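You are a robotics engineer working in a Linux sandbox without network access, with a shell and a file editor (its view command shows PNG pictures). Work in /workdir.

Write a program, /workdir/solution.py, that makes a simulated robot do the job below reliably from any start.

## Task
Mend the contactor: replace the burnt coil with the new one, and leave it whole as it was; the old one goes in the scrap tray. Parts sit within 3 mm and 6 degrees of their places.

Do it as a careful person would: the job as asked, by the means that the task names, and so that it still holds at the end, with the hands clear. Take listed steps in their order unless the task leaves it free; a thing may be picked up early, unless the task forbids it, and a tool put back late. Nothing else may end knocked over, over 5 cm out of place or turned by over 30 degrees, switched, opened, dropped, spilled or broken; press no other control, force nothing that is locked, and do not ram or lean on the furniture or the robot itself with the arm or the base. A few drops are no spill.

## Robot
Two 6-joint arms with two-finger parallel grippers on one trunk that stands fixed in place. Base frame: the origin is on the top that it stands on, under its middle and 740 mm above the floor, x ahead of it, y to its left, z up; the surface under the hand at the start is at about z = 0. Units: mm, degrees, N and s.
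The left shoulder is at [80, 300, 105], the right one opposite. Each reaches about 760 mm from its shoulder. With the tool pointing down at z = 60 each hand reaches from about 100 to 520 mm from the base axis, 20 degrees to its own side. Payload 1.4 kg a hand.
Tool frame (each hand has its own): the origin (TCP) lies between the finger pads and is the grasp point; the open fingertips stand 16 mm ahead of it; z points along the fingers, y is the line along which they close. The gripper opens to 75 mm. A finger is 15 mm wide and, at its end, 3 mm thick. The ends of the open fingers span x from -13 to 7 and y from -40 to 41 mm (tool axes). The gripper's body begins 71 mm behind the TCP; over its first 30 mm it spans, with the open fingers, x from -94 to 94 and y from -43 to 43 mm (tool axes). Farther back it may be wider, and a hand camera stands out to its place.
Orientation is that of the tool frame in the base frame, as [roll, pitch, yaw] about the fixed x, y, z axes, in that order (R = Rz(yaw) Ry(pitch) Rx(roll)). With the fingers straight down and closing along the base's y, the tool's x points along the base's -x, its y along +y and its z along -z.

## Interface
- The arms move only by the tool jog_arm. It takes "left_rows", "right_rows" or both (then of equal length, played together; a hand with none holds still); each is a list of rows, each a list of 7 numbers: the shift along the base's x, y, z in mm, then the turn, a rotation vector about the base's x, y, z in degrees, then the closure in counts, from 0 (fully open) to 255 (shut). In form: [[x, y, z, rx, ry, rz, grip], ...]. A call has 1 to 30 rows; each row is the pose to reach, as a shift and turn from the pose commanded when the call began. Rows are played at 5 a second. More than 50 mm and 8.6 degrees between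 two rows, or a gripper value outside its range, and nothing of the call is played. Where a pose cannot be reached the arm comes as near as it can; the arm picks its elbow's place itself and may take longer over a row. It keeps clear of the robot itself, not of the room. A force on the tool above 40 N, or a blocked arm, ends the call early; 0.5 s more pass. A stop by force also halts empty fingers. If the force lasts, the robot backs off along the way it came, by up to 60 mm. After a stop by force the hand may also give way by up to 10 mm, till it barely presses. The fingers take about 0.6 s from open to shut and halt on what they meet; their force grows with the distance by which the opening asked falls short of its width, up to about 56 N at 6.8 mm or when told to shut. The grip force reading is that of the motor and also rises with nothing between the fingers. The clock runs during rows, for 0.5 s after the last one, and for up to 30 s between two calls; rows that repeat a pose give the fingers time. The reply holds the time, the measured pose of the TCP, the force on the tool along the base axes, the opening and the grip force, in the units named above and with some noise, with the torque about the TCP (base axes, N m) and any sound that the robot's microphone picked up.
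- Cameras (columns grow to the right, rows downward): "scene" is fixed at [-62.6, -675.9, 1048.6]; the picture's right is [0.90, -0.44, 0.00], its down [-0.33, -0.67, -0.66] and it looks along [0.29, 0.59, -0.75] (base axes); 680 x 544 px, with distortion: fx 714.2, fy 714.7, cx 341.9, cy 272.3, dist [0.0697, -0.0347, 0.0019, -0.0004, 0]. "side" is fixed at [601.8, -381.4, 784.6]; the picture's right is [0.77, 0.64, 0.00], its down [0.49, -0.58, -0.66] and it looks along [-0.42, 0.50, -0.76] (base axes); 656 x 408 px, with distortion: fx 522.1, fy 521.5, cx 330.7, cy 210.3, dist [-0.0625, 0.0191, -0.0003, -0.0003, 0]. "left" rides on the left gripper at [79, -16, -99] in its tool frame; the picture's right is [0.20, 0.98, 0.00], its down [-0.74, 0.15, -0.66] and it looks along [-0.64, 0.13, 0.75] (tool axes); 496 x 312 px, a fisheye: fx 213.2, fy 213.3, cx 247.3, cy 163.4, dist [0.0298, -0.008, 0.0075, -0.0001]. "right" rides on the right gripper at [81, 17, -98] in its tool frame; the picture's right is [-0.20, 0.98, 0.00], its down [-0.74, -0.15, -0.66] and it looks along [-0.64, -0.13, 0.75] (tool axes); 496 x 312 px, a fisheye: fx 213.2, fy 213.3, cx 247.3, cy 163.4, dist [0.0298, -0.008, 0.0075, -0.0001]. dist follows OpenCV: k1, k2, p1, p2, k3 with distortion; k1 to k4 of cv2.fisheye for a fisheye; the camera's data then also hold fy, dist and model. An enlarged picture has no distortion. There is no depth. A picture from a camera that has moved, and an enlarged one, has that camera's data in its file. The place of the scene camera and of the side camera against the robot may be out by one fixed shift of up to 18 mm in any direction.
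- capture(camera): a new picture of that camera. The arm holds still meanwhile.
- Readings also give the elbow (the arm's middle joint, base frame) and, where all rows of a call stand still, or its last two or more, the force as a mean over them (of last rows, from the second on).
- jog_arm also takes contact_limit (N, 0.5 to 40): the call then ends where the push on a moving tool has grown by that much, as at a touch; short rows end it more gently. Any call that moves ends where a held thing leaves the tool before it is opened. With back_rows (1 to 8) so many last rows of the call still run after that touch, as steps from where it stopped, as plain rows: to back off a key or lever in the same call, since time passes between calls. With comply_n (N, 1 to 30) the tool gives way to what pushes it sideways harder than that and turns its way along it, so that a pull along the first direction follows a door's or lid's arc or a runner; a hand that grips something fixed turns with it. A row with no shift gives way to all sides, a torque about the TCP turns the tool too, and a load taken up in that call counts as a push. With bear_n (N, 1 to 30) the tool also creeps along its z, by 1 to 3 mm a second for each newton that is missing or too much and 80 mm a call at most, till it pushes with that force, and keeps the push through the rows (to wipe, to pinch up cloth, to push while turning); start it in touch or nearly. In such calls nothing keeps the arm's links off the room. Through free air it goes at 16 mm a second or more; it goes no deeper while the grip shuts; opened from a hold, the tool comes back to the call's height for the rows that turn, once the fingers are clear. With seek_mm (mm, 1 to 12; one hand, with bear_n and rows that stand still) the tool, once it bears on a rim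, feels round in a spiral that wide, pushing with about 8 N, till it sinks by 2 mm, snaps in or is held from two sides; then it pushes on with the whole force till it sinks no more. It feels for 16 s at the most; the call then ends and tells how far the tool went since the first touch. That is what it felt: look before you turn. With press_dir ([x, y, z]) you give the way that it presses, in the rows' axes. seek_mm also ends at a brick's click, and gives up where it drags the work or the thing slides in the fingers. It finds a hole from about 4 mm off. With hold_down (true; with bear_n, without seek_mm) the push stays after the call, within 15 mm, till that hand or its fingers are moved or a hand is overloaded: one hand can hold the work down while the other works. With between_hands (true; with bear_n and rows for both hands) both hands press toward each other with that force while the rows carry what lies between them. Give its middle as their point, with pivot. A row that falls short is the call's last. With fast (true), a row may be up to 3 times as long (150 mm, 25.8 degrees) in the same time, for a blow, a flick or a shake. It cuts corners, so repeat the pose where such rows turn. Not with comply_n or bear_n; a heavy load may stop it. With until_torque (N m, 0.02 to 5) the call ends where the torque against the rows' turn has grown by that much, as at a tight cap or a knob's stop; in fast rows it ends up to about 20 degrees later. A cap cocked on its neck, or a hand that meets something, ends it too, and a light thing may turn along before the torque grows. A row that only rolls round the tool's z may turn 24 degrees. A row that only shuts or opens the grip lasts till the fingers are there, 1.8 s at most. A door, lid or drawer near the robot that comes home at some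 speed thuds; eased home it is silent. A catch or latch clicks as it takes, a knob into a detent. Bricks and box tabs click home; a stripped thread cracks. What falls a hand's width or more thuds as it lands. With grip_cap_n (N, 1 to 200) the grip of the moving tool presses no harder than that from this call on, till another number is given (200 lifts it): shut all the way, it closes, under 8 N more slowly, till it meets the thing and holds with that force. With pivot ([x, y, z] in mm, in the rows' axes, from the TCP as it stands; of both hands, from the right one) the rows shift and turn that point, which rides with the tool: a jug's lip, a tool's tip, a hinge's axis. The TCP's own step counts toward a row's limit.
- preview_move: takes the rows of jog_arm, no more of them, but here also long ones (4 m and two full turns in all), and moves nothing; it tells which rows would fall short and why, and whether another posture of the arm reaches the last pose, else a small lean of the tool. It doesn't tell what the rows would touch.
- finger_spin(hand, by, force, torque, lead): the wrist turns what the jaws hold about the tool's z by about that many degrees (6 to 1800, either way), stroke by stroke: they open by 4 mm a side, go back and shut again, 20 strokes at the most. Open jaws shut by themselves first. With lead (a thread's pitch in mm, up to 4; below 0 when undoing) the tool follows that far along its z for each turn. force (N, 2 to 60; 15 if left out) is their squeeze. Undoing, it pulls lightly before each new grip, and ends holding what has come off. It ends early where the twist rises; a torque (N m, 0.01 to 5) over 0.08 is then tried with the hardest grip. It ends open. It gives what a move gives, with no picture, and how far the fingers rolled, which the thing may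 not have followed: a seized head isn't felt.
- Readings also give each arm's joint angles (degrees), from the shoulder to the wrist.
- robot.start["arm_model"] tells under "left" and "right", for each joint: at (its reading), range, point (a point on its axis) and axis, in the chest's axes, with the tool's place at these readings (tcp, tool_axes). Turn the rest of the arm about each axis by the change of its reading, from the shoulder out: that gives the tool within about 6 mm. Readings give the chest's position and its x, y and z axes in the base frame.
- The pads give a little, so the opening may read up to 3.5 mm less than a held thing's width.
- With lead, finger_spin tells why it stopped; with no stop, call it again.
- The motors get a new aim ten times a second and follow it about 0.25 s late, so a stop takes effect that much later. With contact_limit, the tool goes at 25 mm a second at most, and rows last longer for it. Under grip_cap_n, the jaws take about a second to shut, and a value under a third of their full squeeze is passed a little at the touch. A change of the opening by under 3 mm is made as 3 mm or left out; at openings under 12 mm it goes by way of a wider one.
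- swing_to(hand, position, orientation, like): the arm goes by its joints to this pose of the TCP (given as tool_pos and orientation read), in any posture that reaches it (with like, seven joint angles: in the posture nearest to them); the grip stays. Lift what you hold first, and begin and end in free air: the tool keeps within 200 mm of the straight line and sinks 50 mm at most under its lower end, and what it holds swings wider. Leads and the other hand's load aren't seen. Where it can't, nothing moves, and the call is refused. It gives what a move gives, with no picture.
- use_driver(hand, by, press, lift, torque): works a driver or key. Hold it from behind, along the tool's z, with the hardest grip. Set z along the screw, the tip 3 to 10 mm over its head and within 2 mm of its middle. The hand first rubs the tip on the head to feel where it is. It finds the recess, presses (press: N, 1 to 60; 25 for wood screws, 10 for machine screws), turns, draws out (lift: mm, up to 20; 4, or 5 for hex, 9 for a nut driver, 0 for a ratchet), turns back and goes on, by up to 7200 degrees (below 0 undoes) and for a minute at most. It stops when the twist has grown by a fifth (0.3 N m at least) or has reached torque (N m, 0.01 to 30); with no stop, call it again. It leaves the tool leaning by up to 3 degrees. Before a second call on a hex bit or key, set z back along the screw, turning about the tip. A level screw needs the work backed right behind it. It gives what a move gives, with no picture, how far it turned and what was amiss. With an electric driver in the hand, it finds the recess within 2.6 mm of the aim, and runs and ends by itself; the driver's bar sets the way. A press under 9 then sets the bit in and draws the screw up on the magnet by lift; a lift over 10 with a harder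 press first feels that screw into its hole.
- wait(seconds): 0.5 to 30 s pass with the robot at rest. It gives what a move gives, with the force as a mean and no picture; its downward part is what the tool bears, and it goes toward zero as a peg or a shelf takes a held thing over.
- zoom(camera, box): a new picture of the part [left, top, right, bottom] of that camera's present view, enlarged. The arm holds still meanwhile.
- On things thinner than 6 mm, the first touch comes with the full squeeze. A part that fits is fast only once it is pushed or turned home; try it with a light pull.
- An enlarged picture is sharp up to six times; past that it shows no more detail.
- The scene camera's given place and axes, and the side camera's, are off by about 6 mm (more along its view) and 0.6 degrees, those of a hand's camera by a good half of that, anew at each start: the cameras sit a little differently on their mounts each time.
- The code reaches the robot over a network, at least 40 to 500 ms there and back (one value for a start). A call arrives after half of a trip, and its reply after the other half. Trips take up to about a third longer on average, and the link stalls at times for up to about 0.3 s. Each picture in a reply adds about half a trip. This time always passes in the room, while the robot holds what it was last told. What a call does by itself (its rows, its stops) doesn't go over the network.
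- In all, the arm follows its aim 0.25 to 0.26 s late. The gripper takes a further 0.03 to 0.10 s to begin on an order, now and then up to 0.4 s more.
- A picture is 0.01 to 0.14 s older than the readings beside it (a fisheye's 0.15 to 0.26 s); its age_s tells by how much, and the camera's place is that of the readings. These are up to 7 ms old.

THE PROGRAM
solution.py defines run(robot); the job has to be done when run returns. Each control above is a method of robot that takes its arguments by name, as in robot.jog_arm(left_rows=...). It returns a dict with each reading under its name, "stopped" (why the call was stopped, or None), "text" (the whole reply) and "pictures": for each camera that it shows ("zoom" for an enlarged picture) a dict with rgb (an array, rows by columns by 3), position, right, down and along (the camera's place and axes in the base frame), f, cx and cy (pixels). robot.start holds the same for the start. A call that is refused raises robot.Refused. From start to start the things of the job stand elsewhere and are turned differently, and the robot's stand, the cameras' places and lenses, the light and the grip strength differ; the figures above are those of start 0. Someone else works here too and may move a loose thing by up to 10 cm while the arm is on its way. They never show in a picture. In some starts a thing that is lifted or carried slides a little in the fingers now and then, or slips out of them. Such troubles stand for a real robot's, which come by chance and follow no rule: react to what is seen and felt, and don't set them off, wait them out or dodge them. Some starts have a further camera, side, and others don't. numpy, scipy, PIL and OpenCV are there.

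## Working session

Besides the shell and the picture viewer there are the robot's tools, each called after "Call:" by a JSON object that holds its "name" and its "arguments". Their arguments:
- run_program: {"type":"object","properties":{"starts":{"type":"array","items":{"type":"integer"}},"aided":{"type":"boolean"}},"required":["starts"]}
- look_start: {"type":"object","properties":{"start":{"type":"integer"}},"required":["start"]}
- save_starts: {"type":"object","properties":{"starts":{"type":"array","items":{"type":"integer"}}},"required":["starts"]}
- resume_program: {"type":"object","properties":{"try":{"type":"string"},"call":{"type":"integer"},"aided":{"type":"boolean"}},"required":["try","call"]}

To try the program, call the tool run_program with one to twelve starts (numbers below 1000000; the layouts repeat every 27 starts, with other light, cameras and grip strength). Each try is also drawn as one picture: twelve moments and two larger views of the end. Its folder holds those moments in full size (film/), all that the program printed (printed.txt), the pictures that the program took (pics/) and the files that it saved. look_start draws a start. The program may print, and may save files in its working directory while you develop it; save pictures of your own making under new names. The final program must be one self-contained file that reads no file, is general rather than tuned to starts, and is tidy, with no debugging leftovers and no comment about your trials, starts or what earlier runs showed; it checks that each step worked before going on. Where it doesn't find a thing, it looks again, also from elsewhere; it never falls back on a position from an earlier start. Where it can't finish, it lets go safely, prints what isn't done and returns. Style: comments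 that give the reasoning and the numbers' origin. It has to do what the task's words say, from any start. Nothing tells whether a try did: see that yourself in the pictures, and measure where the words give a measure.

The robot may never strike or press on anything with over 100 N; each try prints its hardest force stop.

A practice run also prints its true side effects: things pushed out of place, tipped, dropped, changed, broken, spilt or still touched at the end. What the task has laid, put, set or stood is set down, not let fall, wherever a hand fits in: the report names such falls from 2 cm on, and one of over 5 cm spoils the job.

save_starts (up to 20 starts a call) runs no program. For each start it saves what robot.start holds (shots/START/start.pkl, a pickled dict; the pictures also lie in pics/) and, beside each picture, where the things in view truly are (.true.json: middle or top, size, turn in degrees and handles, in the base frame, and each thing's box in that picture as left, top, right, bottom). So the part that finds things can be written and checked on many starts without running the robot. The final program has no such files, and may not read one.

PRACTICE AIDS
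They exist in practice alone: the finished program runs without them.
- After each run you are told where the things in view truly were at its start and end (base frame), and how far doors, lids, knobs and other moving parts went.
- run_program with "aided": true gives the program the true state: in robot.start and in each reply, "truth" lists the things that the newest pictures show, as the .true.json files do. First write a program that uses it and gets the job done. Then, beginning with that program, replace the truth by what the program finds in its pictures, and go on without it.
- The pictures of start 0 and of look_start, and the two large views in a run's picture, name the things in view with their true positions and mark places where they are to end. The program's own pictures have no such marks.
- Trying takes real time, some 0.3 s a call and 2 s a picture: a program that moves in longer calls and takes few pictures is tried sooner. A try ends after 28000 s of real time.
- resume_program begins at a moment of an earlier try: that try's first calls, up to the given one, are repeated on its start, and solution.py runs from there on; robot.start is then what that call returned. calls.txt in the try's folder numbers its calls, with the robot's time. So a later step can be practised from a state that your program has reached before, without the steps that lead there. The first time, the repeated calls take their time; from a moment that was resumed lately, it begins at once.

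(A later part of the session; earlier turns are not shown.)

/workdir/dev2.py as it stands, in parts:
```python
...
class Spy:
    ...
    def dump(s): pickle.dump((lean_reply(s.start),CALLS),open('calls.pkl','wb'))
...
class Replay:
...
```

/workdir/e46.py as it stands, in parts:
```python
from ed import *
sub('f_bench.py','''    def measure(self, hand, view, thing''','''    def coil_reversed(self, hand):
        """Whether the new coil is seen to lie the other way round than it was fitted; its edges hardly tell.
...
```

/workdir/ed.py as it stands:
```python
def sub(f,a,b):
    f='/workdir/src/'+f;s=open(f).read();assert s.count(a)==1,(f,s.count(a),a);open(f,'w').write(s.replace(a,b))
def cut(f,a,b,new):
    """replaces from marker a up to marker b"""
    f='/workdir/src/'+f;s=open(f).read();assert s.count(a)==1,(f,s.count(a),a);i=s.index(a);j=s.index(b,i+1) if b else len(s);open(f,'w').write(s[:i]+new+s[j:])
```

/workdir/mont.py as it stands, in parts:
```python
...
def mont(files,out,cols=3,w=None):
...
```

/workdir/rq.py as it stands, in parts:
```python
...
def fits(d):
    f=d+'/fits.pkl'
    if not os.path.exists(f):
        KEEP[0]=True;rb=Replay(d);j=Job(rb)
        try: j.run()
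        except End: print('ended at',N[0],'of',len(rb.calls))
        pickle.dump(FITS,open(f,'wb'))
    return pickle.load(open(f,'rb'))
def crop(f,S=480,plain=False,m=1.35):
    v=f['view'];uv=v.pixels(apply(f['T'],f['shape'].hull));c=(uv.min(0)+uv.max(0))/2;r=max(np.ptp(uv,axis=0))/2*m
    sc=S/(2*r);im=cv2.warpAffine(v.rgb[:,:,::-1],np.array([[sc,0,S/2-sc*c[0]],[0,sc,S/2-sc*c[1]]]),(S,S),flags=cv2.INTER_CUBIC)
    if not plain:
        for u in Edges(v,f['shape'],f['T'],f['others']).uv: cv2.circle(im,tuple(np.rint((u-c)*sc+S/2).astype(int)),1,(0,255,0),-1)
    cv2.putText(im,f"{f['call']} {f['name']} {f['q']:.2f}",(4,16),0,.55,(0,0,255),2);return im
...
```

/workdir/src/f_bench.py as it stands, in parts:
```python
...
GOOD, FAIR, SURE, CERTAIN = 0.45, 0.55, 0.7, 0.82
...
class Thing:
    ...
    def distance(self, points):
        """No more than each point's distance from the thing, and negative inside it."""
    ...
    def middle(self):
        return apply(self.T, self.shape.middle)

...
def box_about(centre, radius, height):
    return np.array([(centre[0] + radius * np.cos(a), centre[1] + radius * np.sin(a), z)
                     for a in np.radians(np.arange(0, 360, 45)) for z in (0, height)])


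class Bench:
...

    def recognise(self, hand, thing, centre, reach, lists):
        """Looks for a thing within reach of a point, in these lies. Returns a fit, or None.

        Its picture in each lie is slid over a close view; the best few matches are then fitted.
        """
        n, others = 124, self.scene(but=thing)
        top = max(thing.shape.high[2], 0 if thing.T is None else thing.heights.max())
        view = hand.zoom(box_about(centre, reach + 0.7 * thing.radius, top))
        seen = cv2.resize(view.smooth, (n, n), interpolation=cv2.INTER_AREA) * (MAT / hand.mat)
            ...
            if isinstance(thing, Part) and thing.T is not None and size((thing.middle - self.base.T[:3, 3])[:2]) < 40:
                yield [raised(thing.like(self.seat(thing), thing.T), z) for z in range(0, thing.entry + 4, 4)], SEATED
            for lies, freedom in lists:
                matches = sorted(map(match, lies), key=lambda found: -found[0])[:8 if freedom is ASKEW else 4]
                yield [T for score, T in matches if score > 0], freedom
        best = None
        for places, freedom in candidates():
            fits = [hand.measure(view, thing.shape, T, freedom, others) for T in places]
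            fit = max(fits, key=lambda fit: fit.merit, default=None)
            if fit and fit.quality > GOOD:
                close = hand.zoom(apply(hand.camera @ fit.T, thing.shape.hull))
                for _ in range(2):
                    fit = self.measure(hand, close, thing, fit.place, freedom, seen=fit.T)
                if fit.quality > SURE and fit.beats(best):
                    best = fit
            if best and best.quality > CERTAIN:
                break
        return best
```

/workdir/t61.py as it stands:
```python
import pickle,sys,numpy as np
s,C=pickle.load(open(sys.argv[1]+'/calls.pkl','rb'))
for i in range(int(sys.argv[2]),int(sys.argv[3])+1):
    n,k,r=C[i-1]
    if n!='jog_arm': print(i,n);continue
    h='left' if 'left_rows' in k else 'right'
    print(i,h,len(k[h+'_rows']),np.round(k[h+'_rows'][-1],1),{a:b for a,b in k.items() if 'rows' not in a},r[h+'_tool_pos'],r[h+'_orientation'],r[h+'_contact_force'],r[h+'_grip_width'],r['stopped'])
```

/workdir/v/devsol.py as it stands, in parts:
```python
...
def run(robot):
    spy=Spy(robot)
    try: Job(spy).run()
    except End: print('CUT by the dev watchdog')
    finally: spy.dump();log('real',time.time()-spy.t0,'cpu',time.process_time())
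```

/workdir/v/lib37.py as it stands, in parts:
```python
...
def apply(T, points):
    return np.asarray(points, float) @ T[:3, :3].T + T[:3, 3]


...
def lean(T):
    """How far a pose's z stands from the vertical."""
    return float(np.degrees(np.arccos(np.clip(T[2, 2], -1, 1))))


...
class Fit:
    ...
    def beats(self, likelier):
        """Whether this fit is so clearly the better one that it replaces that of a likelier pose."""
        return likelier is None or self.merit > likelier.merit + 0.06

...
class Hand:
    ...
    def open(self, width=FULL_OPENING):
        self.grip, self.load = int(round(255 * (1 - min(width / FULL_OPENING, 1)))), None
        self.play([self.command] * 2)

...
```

View /workdir/v/a.png

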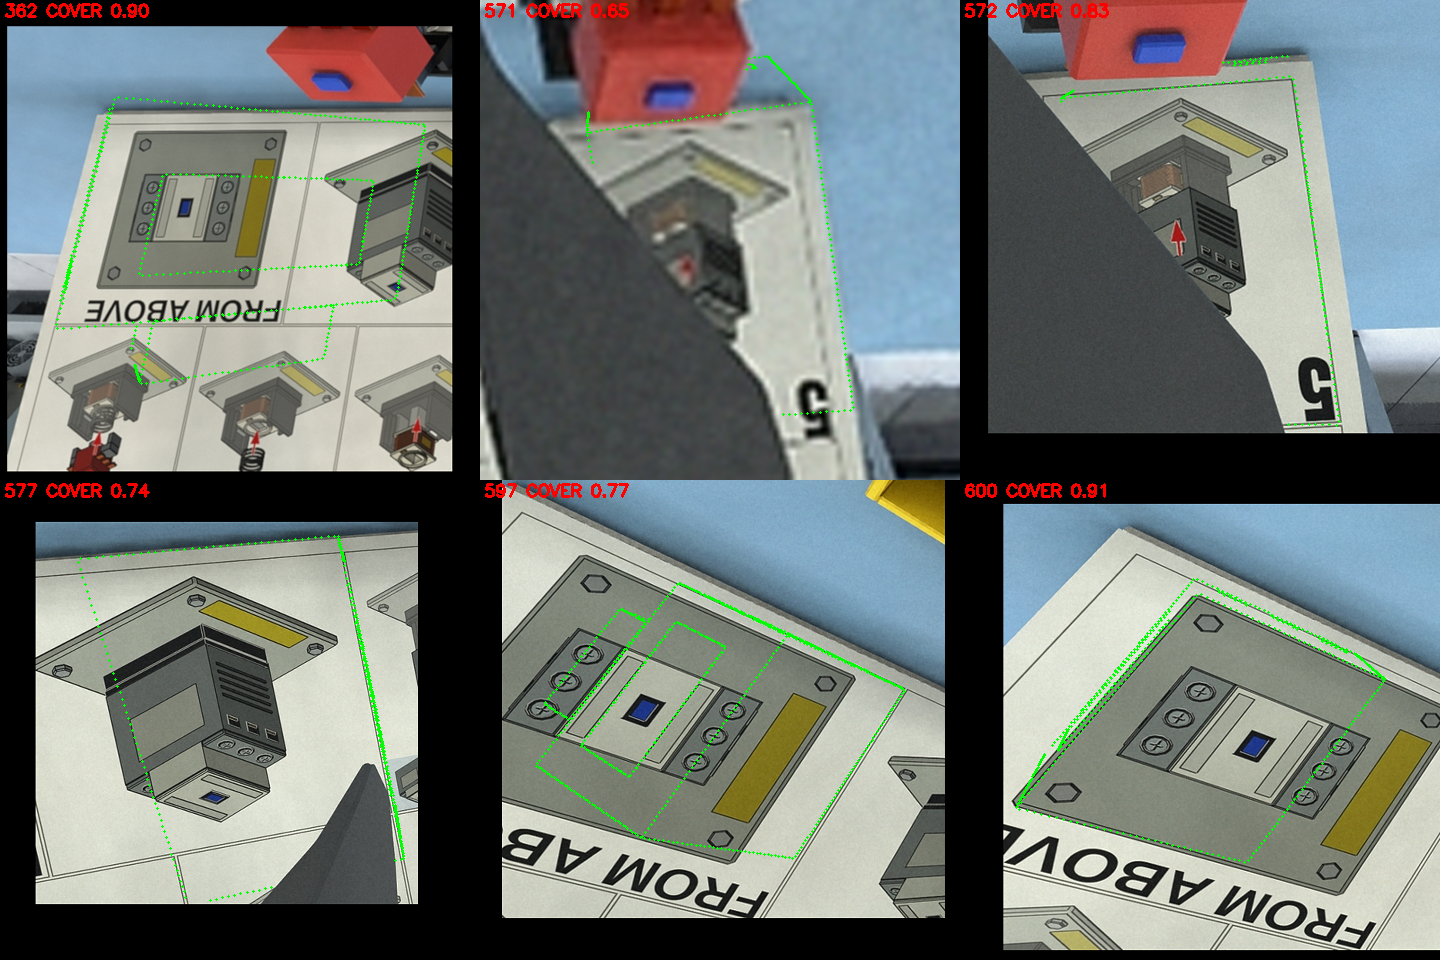

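```bash
cd /workdir && python3 t61.py runs/037_start123 352 356 2>&1 | cut -c1-220;  python3 t61.py runs/037_start123 563 567 2>&1 | cut -c1-220; grep -E "^\[(353|564)\]" runs/037_start123/log.txt | cut -c1-150; rm runs/037_start123/fits.pkl
cat > t75.py <<'E'
import sys;from dev2 import *
_r=Bench.recognise
def rec(b,hand,thing,centre,reach,lists):
    fit=_r(b,hand,thing,centre,reach,lists)
    if fit and isinstance(thing,Part):
        P=apply(fit.place,thing.skin)
        gaps={t.name:t.distance(P).min() for t in b.things if t.known and t is not thing}
        k=min(gaps,key=gaps.get)
        off=min(np.degrees(np.arccos(np.clip(r[2,:3]@fit.place[2,:3],-1,1))) for r in thing.rests)
        print(f"{D[5:]} {N[0]} {thing.name} q {fit.quality:.2f} cl {fit.closeness:.2f} n {fit.count} at {apply(fit.place,thing.shape.middle).round()} low {P[:,2].min():.1f} lean {lean(fit.place):.0f} offrest {off:.0f} near {k} {gaps[k]:.1f}",flush=True)
    return fit
Bench.recognise=rec
for a in sys.argv[1:]:
    D,u=a.split(':');D='runs/'+D
    rb=Replay(D,int(u));j=Job(rb)
    try: j.run()
    except End: pass
E
(python3 t75.py 037_start123:650 037_start122:420 036_start112:100 035_start84:200 > v/o1.txt 2>&1 &); (python3 t75.py 037_start125:250 036_start116:200 036_start118:230 037_start115:400 036_start115:160 > v/o2.txt 2>&1 &) ; sleep 560; cat v/o1.txt v/o2.txt
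```

```text
352 right 5 [-6.00e+00 -1.00e+01 -2.41e+01 -4.00e+00  3.20e+00 -2.00e-01  2.55e+02] {} [374.3, 97.0, 72.2] [178.0, 33.6, -121.7] [-0.6, 0.4, -1.7] 55.7 None
353 zoom
354 right 17 [-12.4 -92.3 102.   -2.6   2.5 -30.5 255. ] {} [362.8, 4.1, 184.8] [178.5, 31.6, -151.9] [0.1, 1.4, 1.0] 0.0 stopped in row 15 (right hand): the held thing left the tool; the commanded pose is now the measur
355 right 1 [ 1.00e-01 -0.00e+00  3.00e+00  3.00e-01 -3.00e-01 -0.00e+00  2.55e+02] {} [362.0, 5.0, 184.9] [178.6, 31.6, -151.8] [1.1, 0.7, -0.3] 0.0 None
356 right 2 [  0.   0.   0.   0.   0.   0. 214.] {} [362.3, 4.7, 184.9] [178.5, 31.6, -151.8] [0.8, 1.4, -1.1] 12.0 None
563 right 5 [-2.40e+00 -2.90e+00 -1.70e+00 -1.20e+00  9.00e-01  2.00e-01  2.55e+02] {} [345.7, 119.4, 73.5] [178.8, 32.9, -152.0] [0.5, -0.2, -1.8] 55.7 None
564 zoom
565 right 23 [ -44.2 -134.8  115.9    0.3   -0.8  -21.3  255. ] {} [300.8, -9.1, 198.5] [178.1, 35.3, -173.1] [0.0, 1.1, 0.3] 0.0 stopped in row 18 (right hand): the held thing left the tool; the commanded pose is now th
566 right 1 [ 1.00e-01 -0.00e+00  2.50e+00  3.00e-01 -2.00e-01 -0.00e+00  2.55e+02] {} [300.9, -8.7, 198.8] [178.0, 35.4, -173.2] [1.3, 1.4, 1.8] 0.0 None
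567 right 2 [  0.   0.   0.   0.   0.   0. 214.] {} [300.3, -9.4, 198.4] [178.3, 35.2, -172.9] [0.0, 0.2, -0.5] 12.0 None
[353]     fit COVER q=0.79 n=556 f=494 d=[ 0.3  0.7 -0.2  0.2  0.1 -0. ]
[353]   in seat new coil True [-1.   0.   0.2 -0.7  0.7 -0.1]
[353]   in seat spring True [ 1.6  0.7 -0.1 -0.2 -0.4 -0. ]
[353]   in seat carrier True [-0.5 -0.8 -0.7 -0.9 -0.3  0.1]
[353] > put right seat t=580.2
[353]   lacking 0
[353]   leaving seat [350. -72.  24.   0.   0.  -1.] q=[ 45.   4. 113.  35. 114.  41.] hold=[ -6.2   0.1  56.6  -0.2 -35.3  -0.3]
[353]   route right n=45 top=191
[564]     fit COVER q=0.79 n=556 f=500 d=[-0.   0.   0.1  0.  -0.  -0. ]
[564]   lacking 0
[564]   leaving seat [350. -72.  24.   0.   0.  -1.] q=[ 46.   5. 112.  36. 114.  42.] hold=[ -6.7  -0.   57.8  -0.5 -35.3  -0.9]
[564]   route right n=28 top=192
037_start123 46 new coil q 0.86 cl 0.55 n 679 at [272.  38.  17.] low 1.0 lean 0 offrest 0 near base 14.8
037_start123 362 cover q 0.90 cl 0.31 n 649 at [369. -79. 162.] low 97.8 lean 32 offrest 32 near carrier 10.9
037_start123 371 cover q 0.72 cl 0.53 n 92 at [ 353. -113.   32.] low -17.7 lean 157 offrest 21 near new coil -10.4
037_start123 378 cover q 0.79 cl 0.44 n 483 at [ 384. -233.  147.] low 91.3 lean 117 offrest 27 near scrap tray 56.3
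037_start123 435 cover q 0.81 cl 0.50 n 715 at [298. 297.  30.] low 1.8 lean 91 offrest 1 near robot 145.2
037_start123 572 cover q 0.83 cl 0.63 n 336 at [409. -50. 117.] low 64.4 lean 129 offrest 12 near carrier 1.3
037_start123 579 cover q 0.74 cl 0.46 n 198 at [ 456. -103.  137.] low 88.4 lean 131 offrest 4 near leaflet 34.5
037_start123 589 cover q 0.79 cl 0.60 n 615 at [ 411. -208.  120.] low 71.0 lean 130 offrest 6 near scrap tray 35.9
037_start123 597 cover q 0.77 cl 0.42 n 839 at [ 486. -278.   75.] low 19.2 lean 119 offrest 26 near leaflet -25.3
037_start123 600 cover q 0.91 cl 0.54 n 285 at [ 494. -316.   72.] low 20.9 lean 131 offrest 9 near leaflet -31.5
037_start123 604 cover q 0.71 cl 0.55 n 498 at [ 495. -273.   73.] low 23.6 lean 126 offrest 10 near leaflet -29.7
037_start123 613 cover q 0.84 cl 0.73 n 338 at [ 495. -327.   80.] low 31.6 lean 132 offrest 4 near leaflet -26.6
037_start123 620 cover q 0.75 cl 0.53 n 299 at [ 535. -271.   60.] low 7.5 lean 125 offrest 14 near leaflet -63.7
037_start123 624 cover q 0.79 cl 0.59 n 210 at [ 533. -287.   71.] low 21.6 lean 116 offrest 20 near leaflet -60.5
037_start123 628 cover q 0.82 cl 0.57 n 264 at [ 527. -309.   37.] low -18.9 lean 133 offrest 36 near leaflet -45.3
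037_start123 632 cover q 0.79 cl 0.51 n 220 at [ 526. -309.   38.] low -17.8 lean 133 offrest 37 near leaflet -45.7
037_start123 641 cover q 0.89 cl 0.46 n 348 at [ 469. -316.   77.] low 27.1 lean 135 offrest 4 near leaflet -5.3
037_start123 648 cover q 0.78 cl 0.64 n 186 at [ 527. -282.   74.] low 25.0 lean 115 offrest 21 near leaflet -53.7
Giving up (no hand can get at the cover). Not done: cover into its seat.
037_start122 47 new coil q 0.98 cl 0.67 n 680 at [323. 186.  17.] low 1.4 lean 1 offrest 1 near base 65.6
037_start125 44 new coil q 0.97 cl 0.64 n 697 at [324. 101.  17.] low 1.2 lean 1 offrest 1 near base 30.0
037_start125 131 carrier q 0.73 cl 0.40 n 356 at [419.  91.  22.] low -1.9 lean 50 offrest 5 near leaflet -5.1
037_start125 209 new coil q 0.73 cl 0.38 n 705 at [315. 134.  22.] low -1.5 lean 91 offrest 1 near carrier 56.0
037_start125 246 new coil q 0.79 cl 0.44 n 518 at [ 237. -141.   15.] low -0.2 lean 0 offrest 0 near base 31.6
036_start116 50 new coil q 0.91 cl 0.57 n 717 at [211. 148.  16.] low 0.2 lean 0 offrest 0 near base 28.6
036_start116 101 carrier q 0.74 cl 0.46 n 501 at [257. 312.  19.] low -1.7 lean 90 offrest 1 near leaflet 51.5
036_start116 164 burnt coil q 0.76 cl 0.48 n 455 at [253.  33.  36.] low 20.7 lean 0 offrest 0 near base -0.7
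036_start118 49 new coil q 0.94 cl 0.65 n 688 at [199. 163.  17.] low 1.4 lean 1 offrest 1 near base 47.1
036_start118 178 new coil q 0.90 cl 0.61 n 703 at [216. 174.  17.] low 1.0 lean 0 offrest 0 near base 31.4
036_start118 195 new coil q 0.98 cl 0.67 n 510 at [199. 111.  16.] low -0.1 lean 0 offrest 0 near base 49.9
037_start115 48 new coil q 0.81 cl 0.54 n 664 at [322. 145.  16.] low 0.7 lean 0 offrest 0 near base 25.5
036_start115 50 new coil q 0.80 cl 0.54 n 665 at [322. 145.  16.] low 0.6 lean 0 offrest 0 near base 25.2
036_start115 152 carrier q 0.73 cl 0.46 n 350 at [358. 142.  20.] low -0.2 lean 91 offrest 1 near new coil -15.1
```

```bash
cd /workdir && cat v/o1.txt | tail -n +20; cat > e47.py <<'E'
from ed import *
sub('f_bench.py','''    def recognise(self, hand, thing''','''    def can_lie(self, thing, T):
        """Whether a thing could stay in this pose, give or take 10 mm. The leaflet's drawings fit only in mid-air."""
        if not isinstance(thing, Part):
            return True
        skin = apply(T, thing.skin)
        if skin[:, 2].min() < -10 or self.leaflet.distance(skin).min() < -20:
            return False
        gaps = [other.distance(skin) for other in self.things if other.T is not None and other is not thing]
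        props = skin[np.min(gaps, axis=0) < 10] - apply(T, thing.shape.middle)
        # Off the table, what it touches must lie on all sides of its middle.
        return skin[:, 2].min() < 10 or len(props) > 0 and (props @ box_about((0, 0), 1, 0).T).max(0).min() > -5

    def recognise(self, hand, thing''')
sub('f_bench.py','''            fit = max(fits, key=lambda fit: fit.merit, default=None)
''','''            fit = max((fit for fit in fits if self.can_lie(thing, fit.place)), key=lambda fit: fit.merit, default=None)
''')
sub('f_bench.py','''                if fit.quality > SURE and fit.beats(best):
''','''                if fit.quality > SURE and self.can_lie(thing, fit.place) and fit.beats(best):
''')
E
python3 e47.py; cat rp.py | head -30; ls v/*.py; pgrep -f t75
```

```text
037_start122 47 new coil q 0.98 cl 0.67 n 680 at [323. 186.  17.] low 1.4 lean 1 offrest 1 near base 65.6
"""python3 rp.py run calls... : replays a run and draws the best fit of each shape at these calls"""
import sys;from dev2 import *
import dev2
KEEP[0]=True
calls=[int(c) for c in sys.argv[2:]]
rb=Replay(sys.argv[1],max(calls));j=Job(rb)
try: (j.run if hasattr(j,'run') else j.survey)()
except (End,Trouble) as e: print('end',N[0],repr(e))
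ims=[]
for c in calls:
    F=[f for f in FITS if f['call']==c]
    for n in dict.fromkeys(f['name'] for f in F): ims.append(show(max((f for f in F if f['name']==n),key=lambda f:f['q'])))
mont(ims,'v/a.png',min(3,len(ims)))
v/devsol.py
v/lib21.py
v/lib23.py
v/lib25.py
v/lib26.py
v/lib29.py
v/lib30.py
v/lib31.py
v/lib32.py
v/lib34.py
v/lib36.py
v/lib37.py
v/newlib.py
v/springphoto.py
14224
```

```bash
cd /workdir && for s in 122 137 115; do echo == $s; grep -E "> (take|find)|TROUBLE|in seat.*False|^.*real" runs/037_start$s/log.txt | cut -c1-110 | tr '\n' ';' | sed 's/> //g'; echo; done; cat v/o1.txt | tail -n +20
```

```text
== 122
[31] find scrap tray t=74.0;[41] find new coil t=99.8;[47] take cover table t=115.4;[79] take carrier table t=166.2;[100] !! TROUBLE in carry: stopped in row 10 (left hand): the held thing left the tool; the commanded pose is ;[103] find carrier t=209.3;[246] take spring table t=497.9;[278] take burnt coil tray t=554.2;[308] take new coil seat t=612.3;[342] take spring seat t=661.4;[376] take carrier seat t=725.2;[409] find carrier t=844.4;[412] take carrier seat t=844.4;[452] find carrier t=922.1;[454] take carrier seat t=922.1;[527] take cover seat t=1030.1;[578] real 953.8425326347351 cpu 203.817275701;
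== 137
[31] find scrap tray t=72.4;[45] find new coil t=104.3;[52] take cover table t=122.4;[82] take carrier table t=169.2;[114] take spring table t=216.1;[142] take burnt coil tray t=258.2;[173] take new coil seat t=307.2;[208] take spring seat t=359.9;[240] take spring seat t=411.8;[278] take carrier seat t=468.3;[281] find carrier t=475.8;[283] take carrier seat t=475.8;[313] find carrier t=526.4;[317] take carrier seat t=526.4;[362] take cover seat t=598.1;[408] real 602.0952064990997 cpu 74.588875502;
== 115
[31] find scrap tray t=76.3;[41] find new coil t=105.4;[48] take cover table t=125.0;[86] take carrier table t=189.4;[115] take spring table t=238.2;[145] take burnt coil tray t=291.2;[183] take new coil seat t=364.6;[221] take spring seat t=423.1;[258] take carrier seat t=497.5;[293]   in seat carrier False [ 0.2  0.2  1.9  4.1  6.9 -0. ];[293] take carrier seat t=555.1;[320]   in seat spring False [ 1.9  1.2 -1.1  3.3  4.8 -0. ];[337]   in seat spring False [ 1.9  1.2 -1.1  3.3  4.8 -0. ];[337] take spring seat t=618.5;[372] take carrier seat t=679.5;[409] take cover seat t=735.6;[440] take cover seat t=782.9;[480] take cover seat t=840.2;[534] real 742.658700466156 cpu 72.331979683;
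037_start122 47 new coil q 0.98 cl 0.67 n 680 at [323. 186.  17.] low 1.4 lean 1 offrest 1 near base 65.6
037_start122 246 carrier q 0.74 cl 0.59 n 411 at [200. -97.  26.] low 0.4 lean 162 offrest 18 near scrap tray 54.9
```

View /workdir/runs/037_start137/film.png

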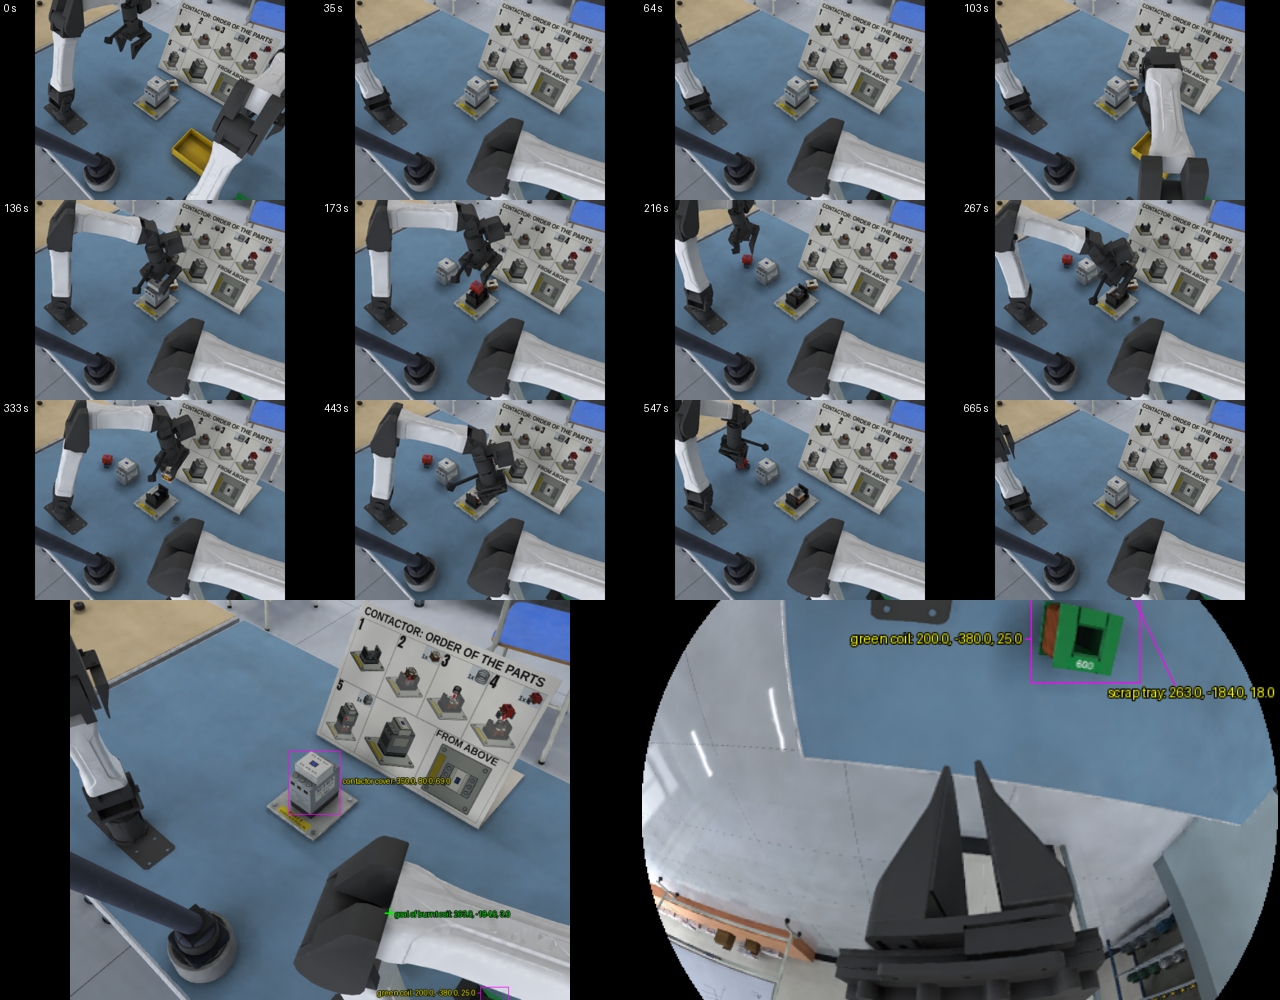

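```bash
cd /workdir && pkill -f t75; cat > t76.py <<'E'
import sys;from dev2 import *
"""keeps only the fits of one shape at high magnification: run:until ..."""
name=sys.argv[1]
for a in sys.argv[2:]:
    D,u=a.split(':');D='runs/'+D
    KEEP[0]=True;rb=Replay(D,int(u));j=Job(rb)
    try: j.run()
    except End: pass
    pickle.dump([f for f in FITS if f['name']==name and f['view'].f/f['T'][2,3]>2.5 and f['q']>.4],open(D+'/fits.pkl','wb'))
E
(python3 t76.py CARRIER 037_start122:250 > v/o1.txt 2>&1 &); timeout 560 python3 t76.py CARRIER 036_start116:102 037_start125:132 036_start115:153; cp $(ls runs/037_start137/pics/*.png | awk -F/ '{split($NF,a,"_"); print a[1], $0}' | sort -n | awk '{print $2}' | sed -n '1,200p' | head -0) /dev/null 2>/dev/null; grep -E "^\[17[23]\]" runs/037_start137/log.txt | cut -c1-120; awk -F'[][]' '($2>=103 && $2<=246)' runs/037_start122/log.txt | grep -E "fit CARRIER q=0.[6-9]" | awk '{split($6,f,"="); if (f[2]>560) print}' | cut -c1-100 | awk 'c[$1]++<1'
```

```text
[172]   rise to 67.5 got 69.4 slack 39.9
[173]     fit OLD_COIL q=0.82 n=627 f=567 d=[-1.4 -1.4 -0.7 -0.3  0.  -0.3]
[173] > take new coil seat t=307.2
[173]   taking left new coil q=[ 32.  40.  72.  66. 110.  85.] grasp=[ -6.   0.  24.   0. -20.   0.] w=46 (35, 15, 66)
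[173]   route left n=54 top=98
[112]     fit CARRIER q=0.67 n=454 f=1135 d=[ 0.4 -0.4 -2.  -0.  -1.2  0.6]
[150]     fit CARRIER q=0.64 n=375 f=676 d=[  3.2   0.    8.9 -11.  -16.6  11.2]
[151]     fit CARRIER q=0.70 n=454 f=1133 d=[-0.3 -0.3 -1.5 -0.2 -0.2  0.1]
[241]     fit CARRIER q=0.62 n=385 f=671 d=[  3.8   0.8  10.3   1.7 -15.8  -4.7]
[242]     fit CARRIER q=0.70 n=454 f=1137 d=[-0.3 -0.4 -1.3 -0.2 -0.3  0. ]
[246]     fit CARRIER q=0.73 n=411 f=839 d=[-0.1 -0.1 -0.4  0.   0.1 -0. ]
```

```bash
cd /workdir && sleep 200; pgrep -f t76; cat > t77.py <<'E'
from rq import *
ims=[]
for d,c in (('037_start122',112),('037_start122',246),('036_start116',101),('037_start125',131),('036_start115',152)):
    F=[f for f in fits('runs/'+d) if f['call']==c];f=max(F,key=lambda f:f['q'])
    ims+=[crop(f,400,True,1.15),crop(f,400,False,1.15)]
mont(ims,'v/a.png',4)
E
python3 t77.py
```

```text
(no output)
```

View /workdir/v/a.png

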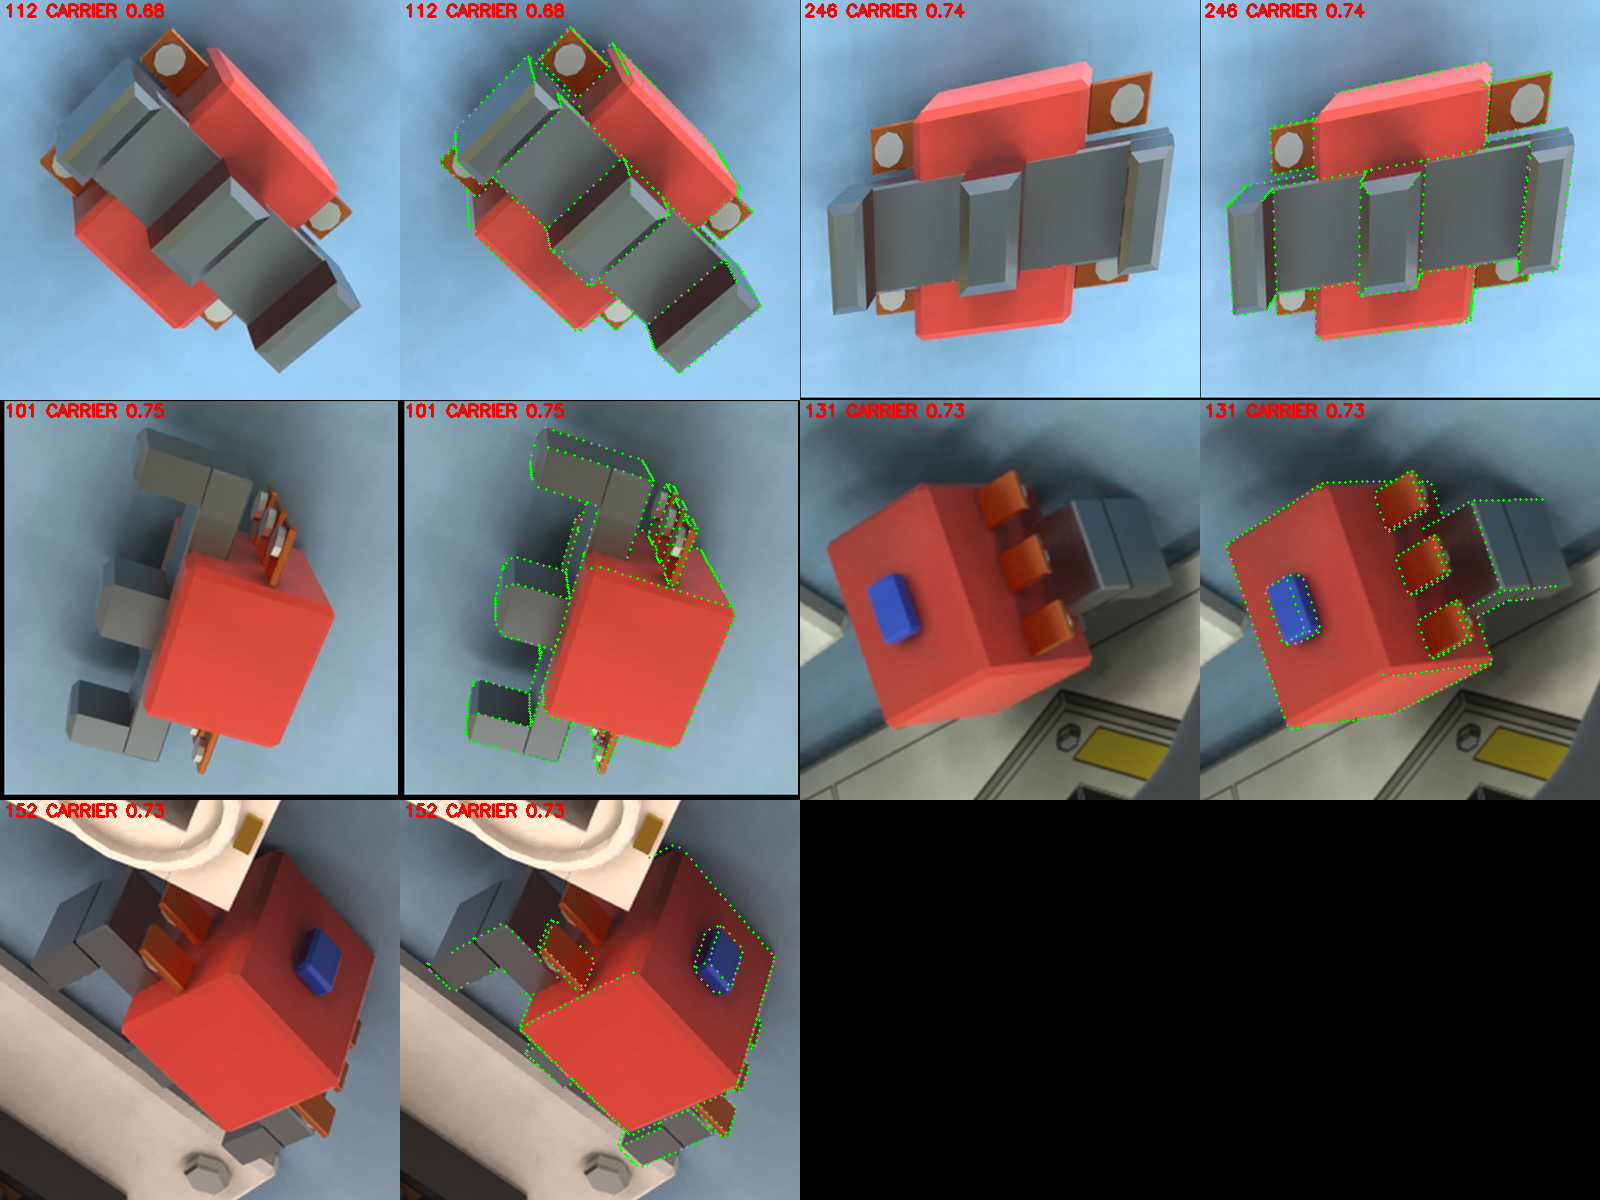

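```bash
cd /workdir && sed -n '/^def block/,/^class Shape/p' src/a_geometry.py && sed -n '/^class Shape/,/^class Helix/p' src/a_geometry.py && cat > t78.py <<'E'
from rq import *
V=[]
for d in ('037_start122','036_start116','037_start125','036_start115'):
    F=fits('runs/'+d);by={}
    for f in F:
        if f['call'] not in by or f['q']>by[f['call']]['q']: by[f['call']]=f
    print(d,' '.join(f"{c}:{f['q']:.2f}" for c,f in by.items() if f['q']>.6))
E
python3 t78.py
```

```text
def block(x, y, z, colour, top=0.0, foot=0.0, outlined=True):
    """A box over these ranges, its top and foot chamfered by so much."""
    levels = {(z[0], foot), (z[0] + foot, 0), (z[1] - top, 0), (z[1], top)}
    return Solid([(a, b, h) for h, e in sorted(levels) for a in (x[0] + e, x[1] - e) for b in (y[0] + e, y[1] - e)],
                 colour, outlined)


def disc(x, y, radius, z, colour):
    a = np.radians(np.arange(12) * 30)
    return Solid([(x + radius * np.cos(t), y + radius * np.sin(t), h) for t in a for h in z], colour)


class Shape:
class Shape:
    """Solids that move together, with sample points along their edges."""

    def __init__(self, solids, step=1.5, keep=None):
        self.solids = solids
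        points, tangents = [np.zeros((0, 3))], [np.zeros((0, 3))]
        for a, b in (edge for solid in solids for edge in solid.edges):
            length = size(b - a)
            if length > 1.2:
                n = max(1, int(length / step))
                points.append(a + np.outer((np.arange(n) + 0.5) / n, b - a))
                tangents.append(np.tile((b - a) / length, (n, 1)))
        self.points, self.tangents = np.vstack(points), np.vstack(tangents)
        if keep is not None:
            wanted = keep(self.points)
            self.points, self.tangents = self.points[wanted], self.tangents[wanted]
        corners = np.vstack([solid.points for solid in solids])
        self.hull = corners[ConvexHull(corners).vertices]
        self.low, self.high = corners.min(0), corners.max(0)
        self.middle = (self.low + self.high) / 2

    def outline(self, T):
        """Points and tangents of the edges, for the shape at T in a camera's frame."""
        return apply(T, self.points), self.tangents @ T[:3, :3].T

    def cast(self, origin, rays):
        """Depth, colour and normal of what each ray meets first."""
        depth, colour, normal = np.full(len(rays), np.inf), np.zeros((len(rays), 3)), np.zeros((len(rays), 3))
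        for solid in self.solids:
            slope = rays @ solid.planes[:, :3].T
            slope[np.abs(slope) < 1e-12] = 1e-12
            t = -(solid.planes[:, :3] @ origin + solid.planes[:, 3]) / slope
            enter = np.where(slope < 0, t, -np.inf)
            face, enter = enter.argmax(1), enter.max(1)
            hit = (enter < np.where(slope > 0, t, np.inf).min(1)) & (enter > 0) & (enter < depth)
            depth[hit], colour[hit], normal[hit] = enter[hit], solid.colour, solid.planes[face[hit], :3]
        return depth, colour, normal


class Helix(Shape):
037_start122 82:0.89 85:0.91 90:0.93 92:0.91 97:0.89 99:0.75 112:0.68 150:0.74 151:0.70 241:0.72 242:0.70 245:0.83 246:0.74
036_start116 85:0.92 88:0.92 91:0.92 95:0.91 101:0.75
037_start125 80:0.87 83:0.90 87:0.88 131:0.73
036_start115 86:0.91 89:0.91 92:0.89 94:0.91 98:0.89 152:0.73
```

```bash
cd /workdir && ls && wc -l src/*.py && cat build.py && cat solution.py | head -30
```

```text
__pycache__
ba.py
build.py
dev0.py
dev1.py
dev2.py
dims.json
dv.py
e1.py
e40.py
e41.py
e42.py
e43.py
e44.py
e45.py
e46.py
e47.py
ed.py
ja.py
kin.py
lib.py
meas.py
models.py
mont.py
mount.pkl
ph.py
ph2.py
pics
rp.py
rq.py
runs
shots
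sm.py
solution.py
sq.py
src
start0
t1.py
t10.py
t11.py
t12.py
t13.py
t14.py
t15.py
t16.py
t17.py
t18.py
t19.py
t2.py
t20.py
t21.py
t22.py
t23.py
t24.py
t25.py
t26.py
t27.py
t28.py
t29.py
t3.py
t30.py
t31.py
t32.py
t33.py
t34.py
t35.py
t4.py
t41.py
t42.py
t43.py
t44.py
t45.py
t46.py
t47.py
t48.py
t49.py
t5.py
t50.py
t51.py
t52.py
t53.py
t54.py
t6.py
t60.py
t61.py
t62.py
t63.py
t64.py
t65.py
t66.py
t67.py
t68.py
t69.py
t7.py
t70.py
t71.py
t72.py
t73.py
t74.py
t75.py
t76.py
t77.py
t78.py
t8.py
t9.py
v
vis.py
   225 src/a_geometry.py
   112 src/b_models.py
   227 src/c_vision.py
    76 src/d_kinematics.py
   304 src/e_hand.py
   357 src/f_bench.py
   281 src/g_planner.py
   560 src/h_job.py
  2142 total
import glob,sys
txt=''.join(open(f).read() for f in sorted(glob.glob('/workdir/src/*.py')))
open('/workdir/lib.py','w').write(txt)
if len(sys.argv)>1: open('/workdir/solution.py','w').write(txt.rstrip()+'\n')
import sys;sys.path.insert(0,'/workdir')
from dev2 import *
def run(robot):
    spy=Spy(robot)
    try: Job(spy).run()
    except End: print('CUT by the dev watchdog')
    finally: spy.dump();log('real',time.time()-spy.t0,'cpu',time.process_time())
```

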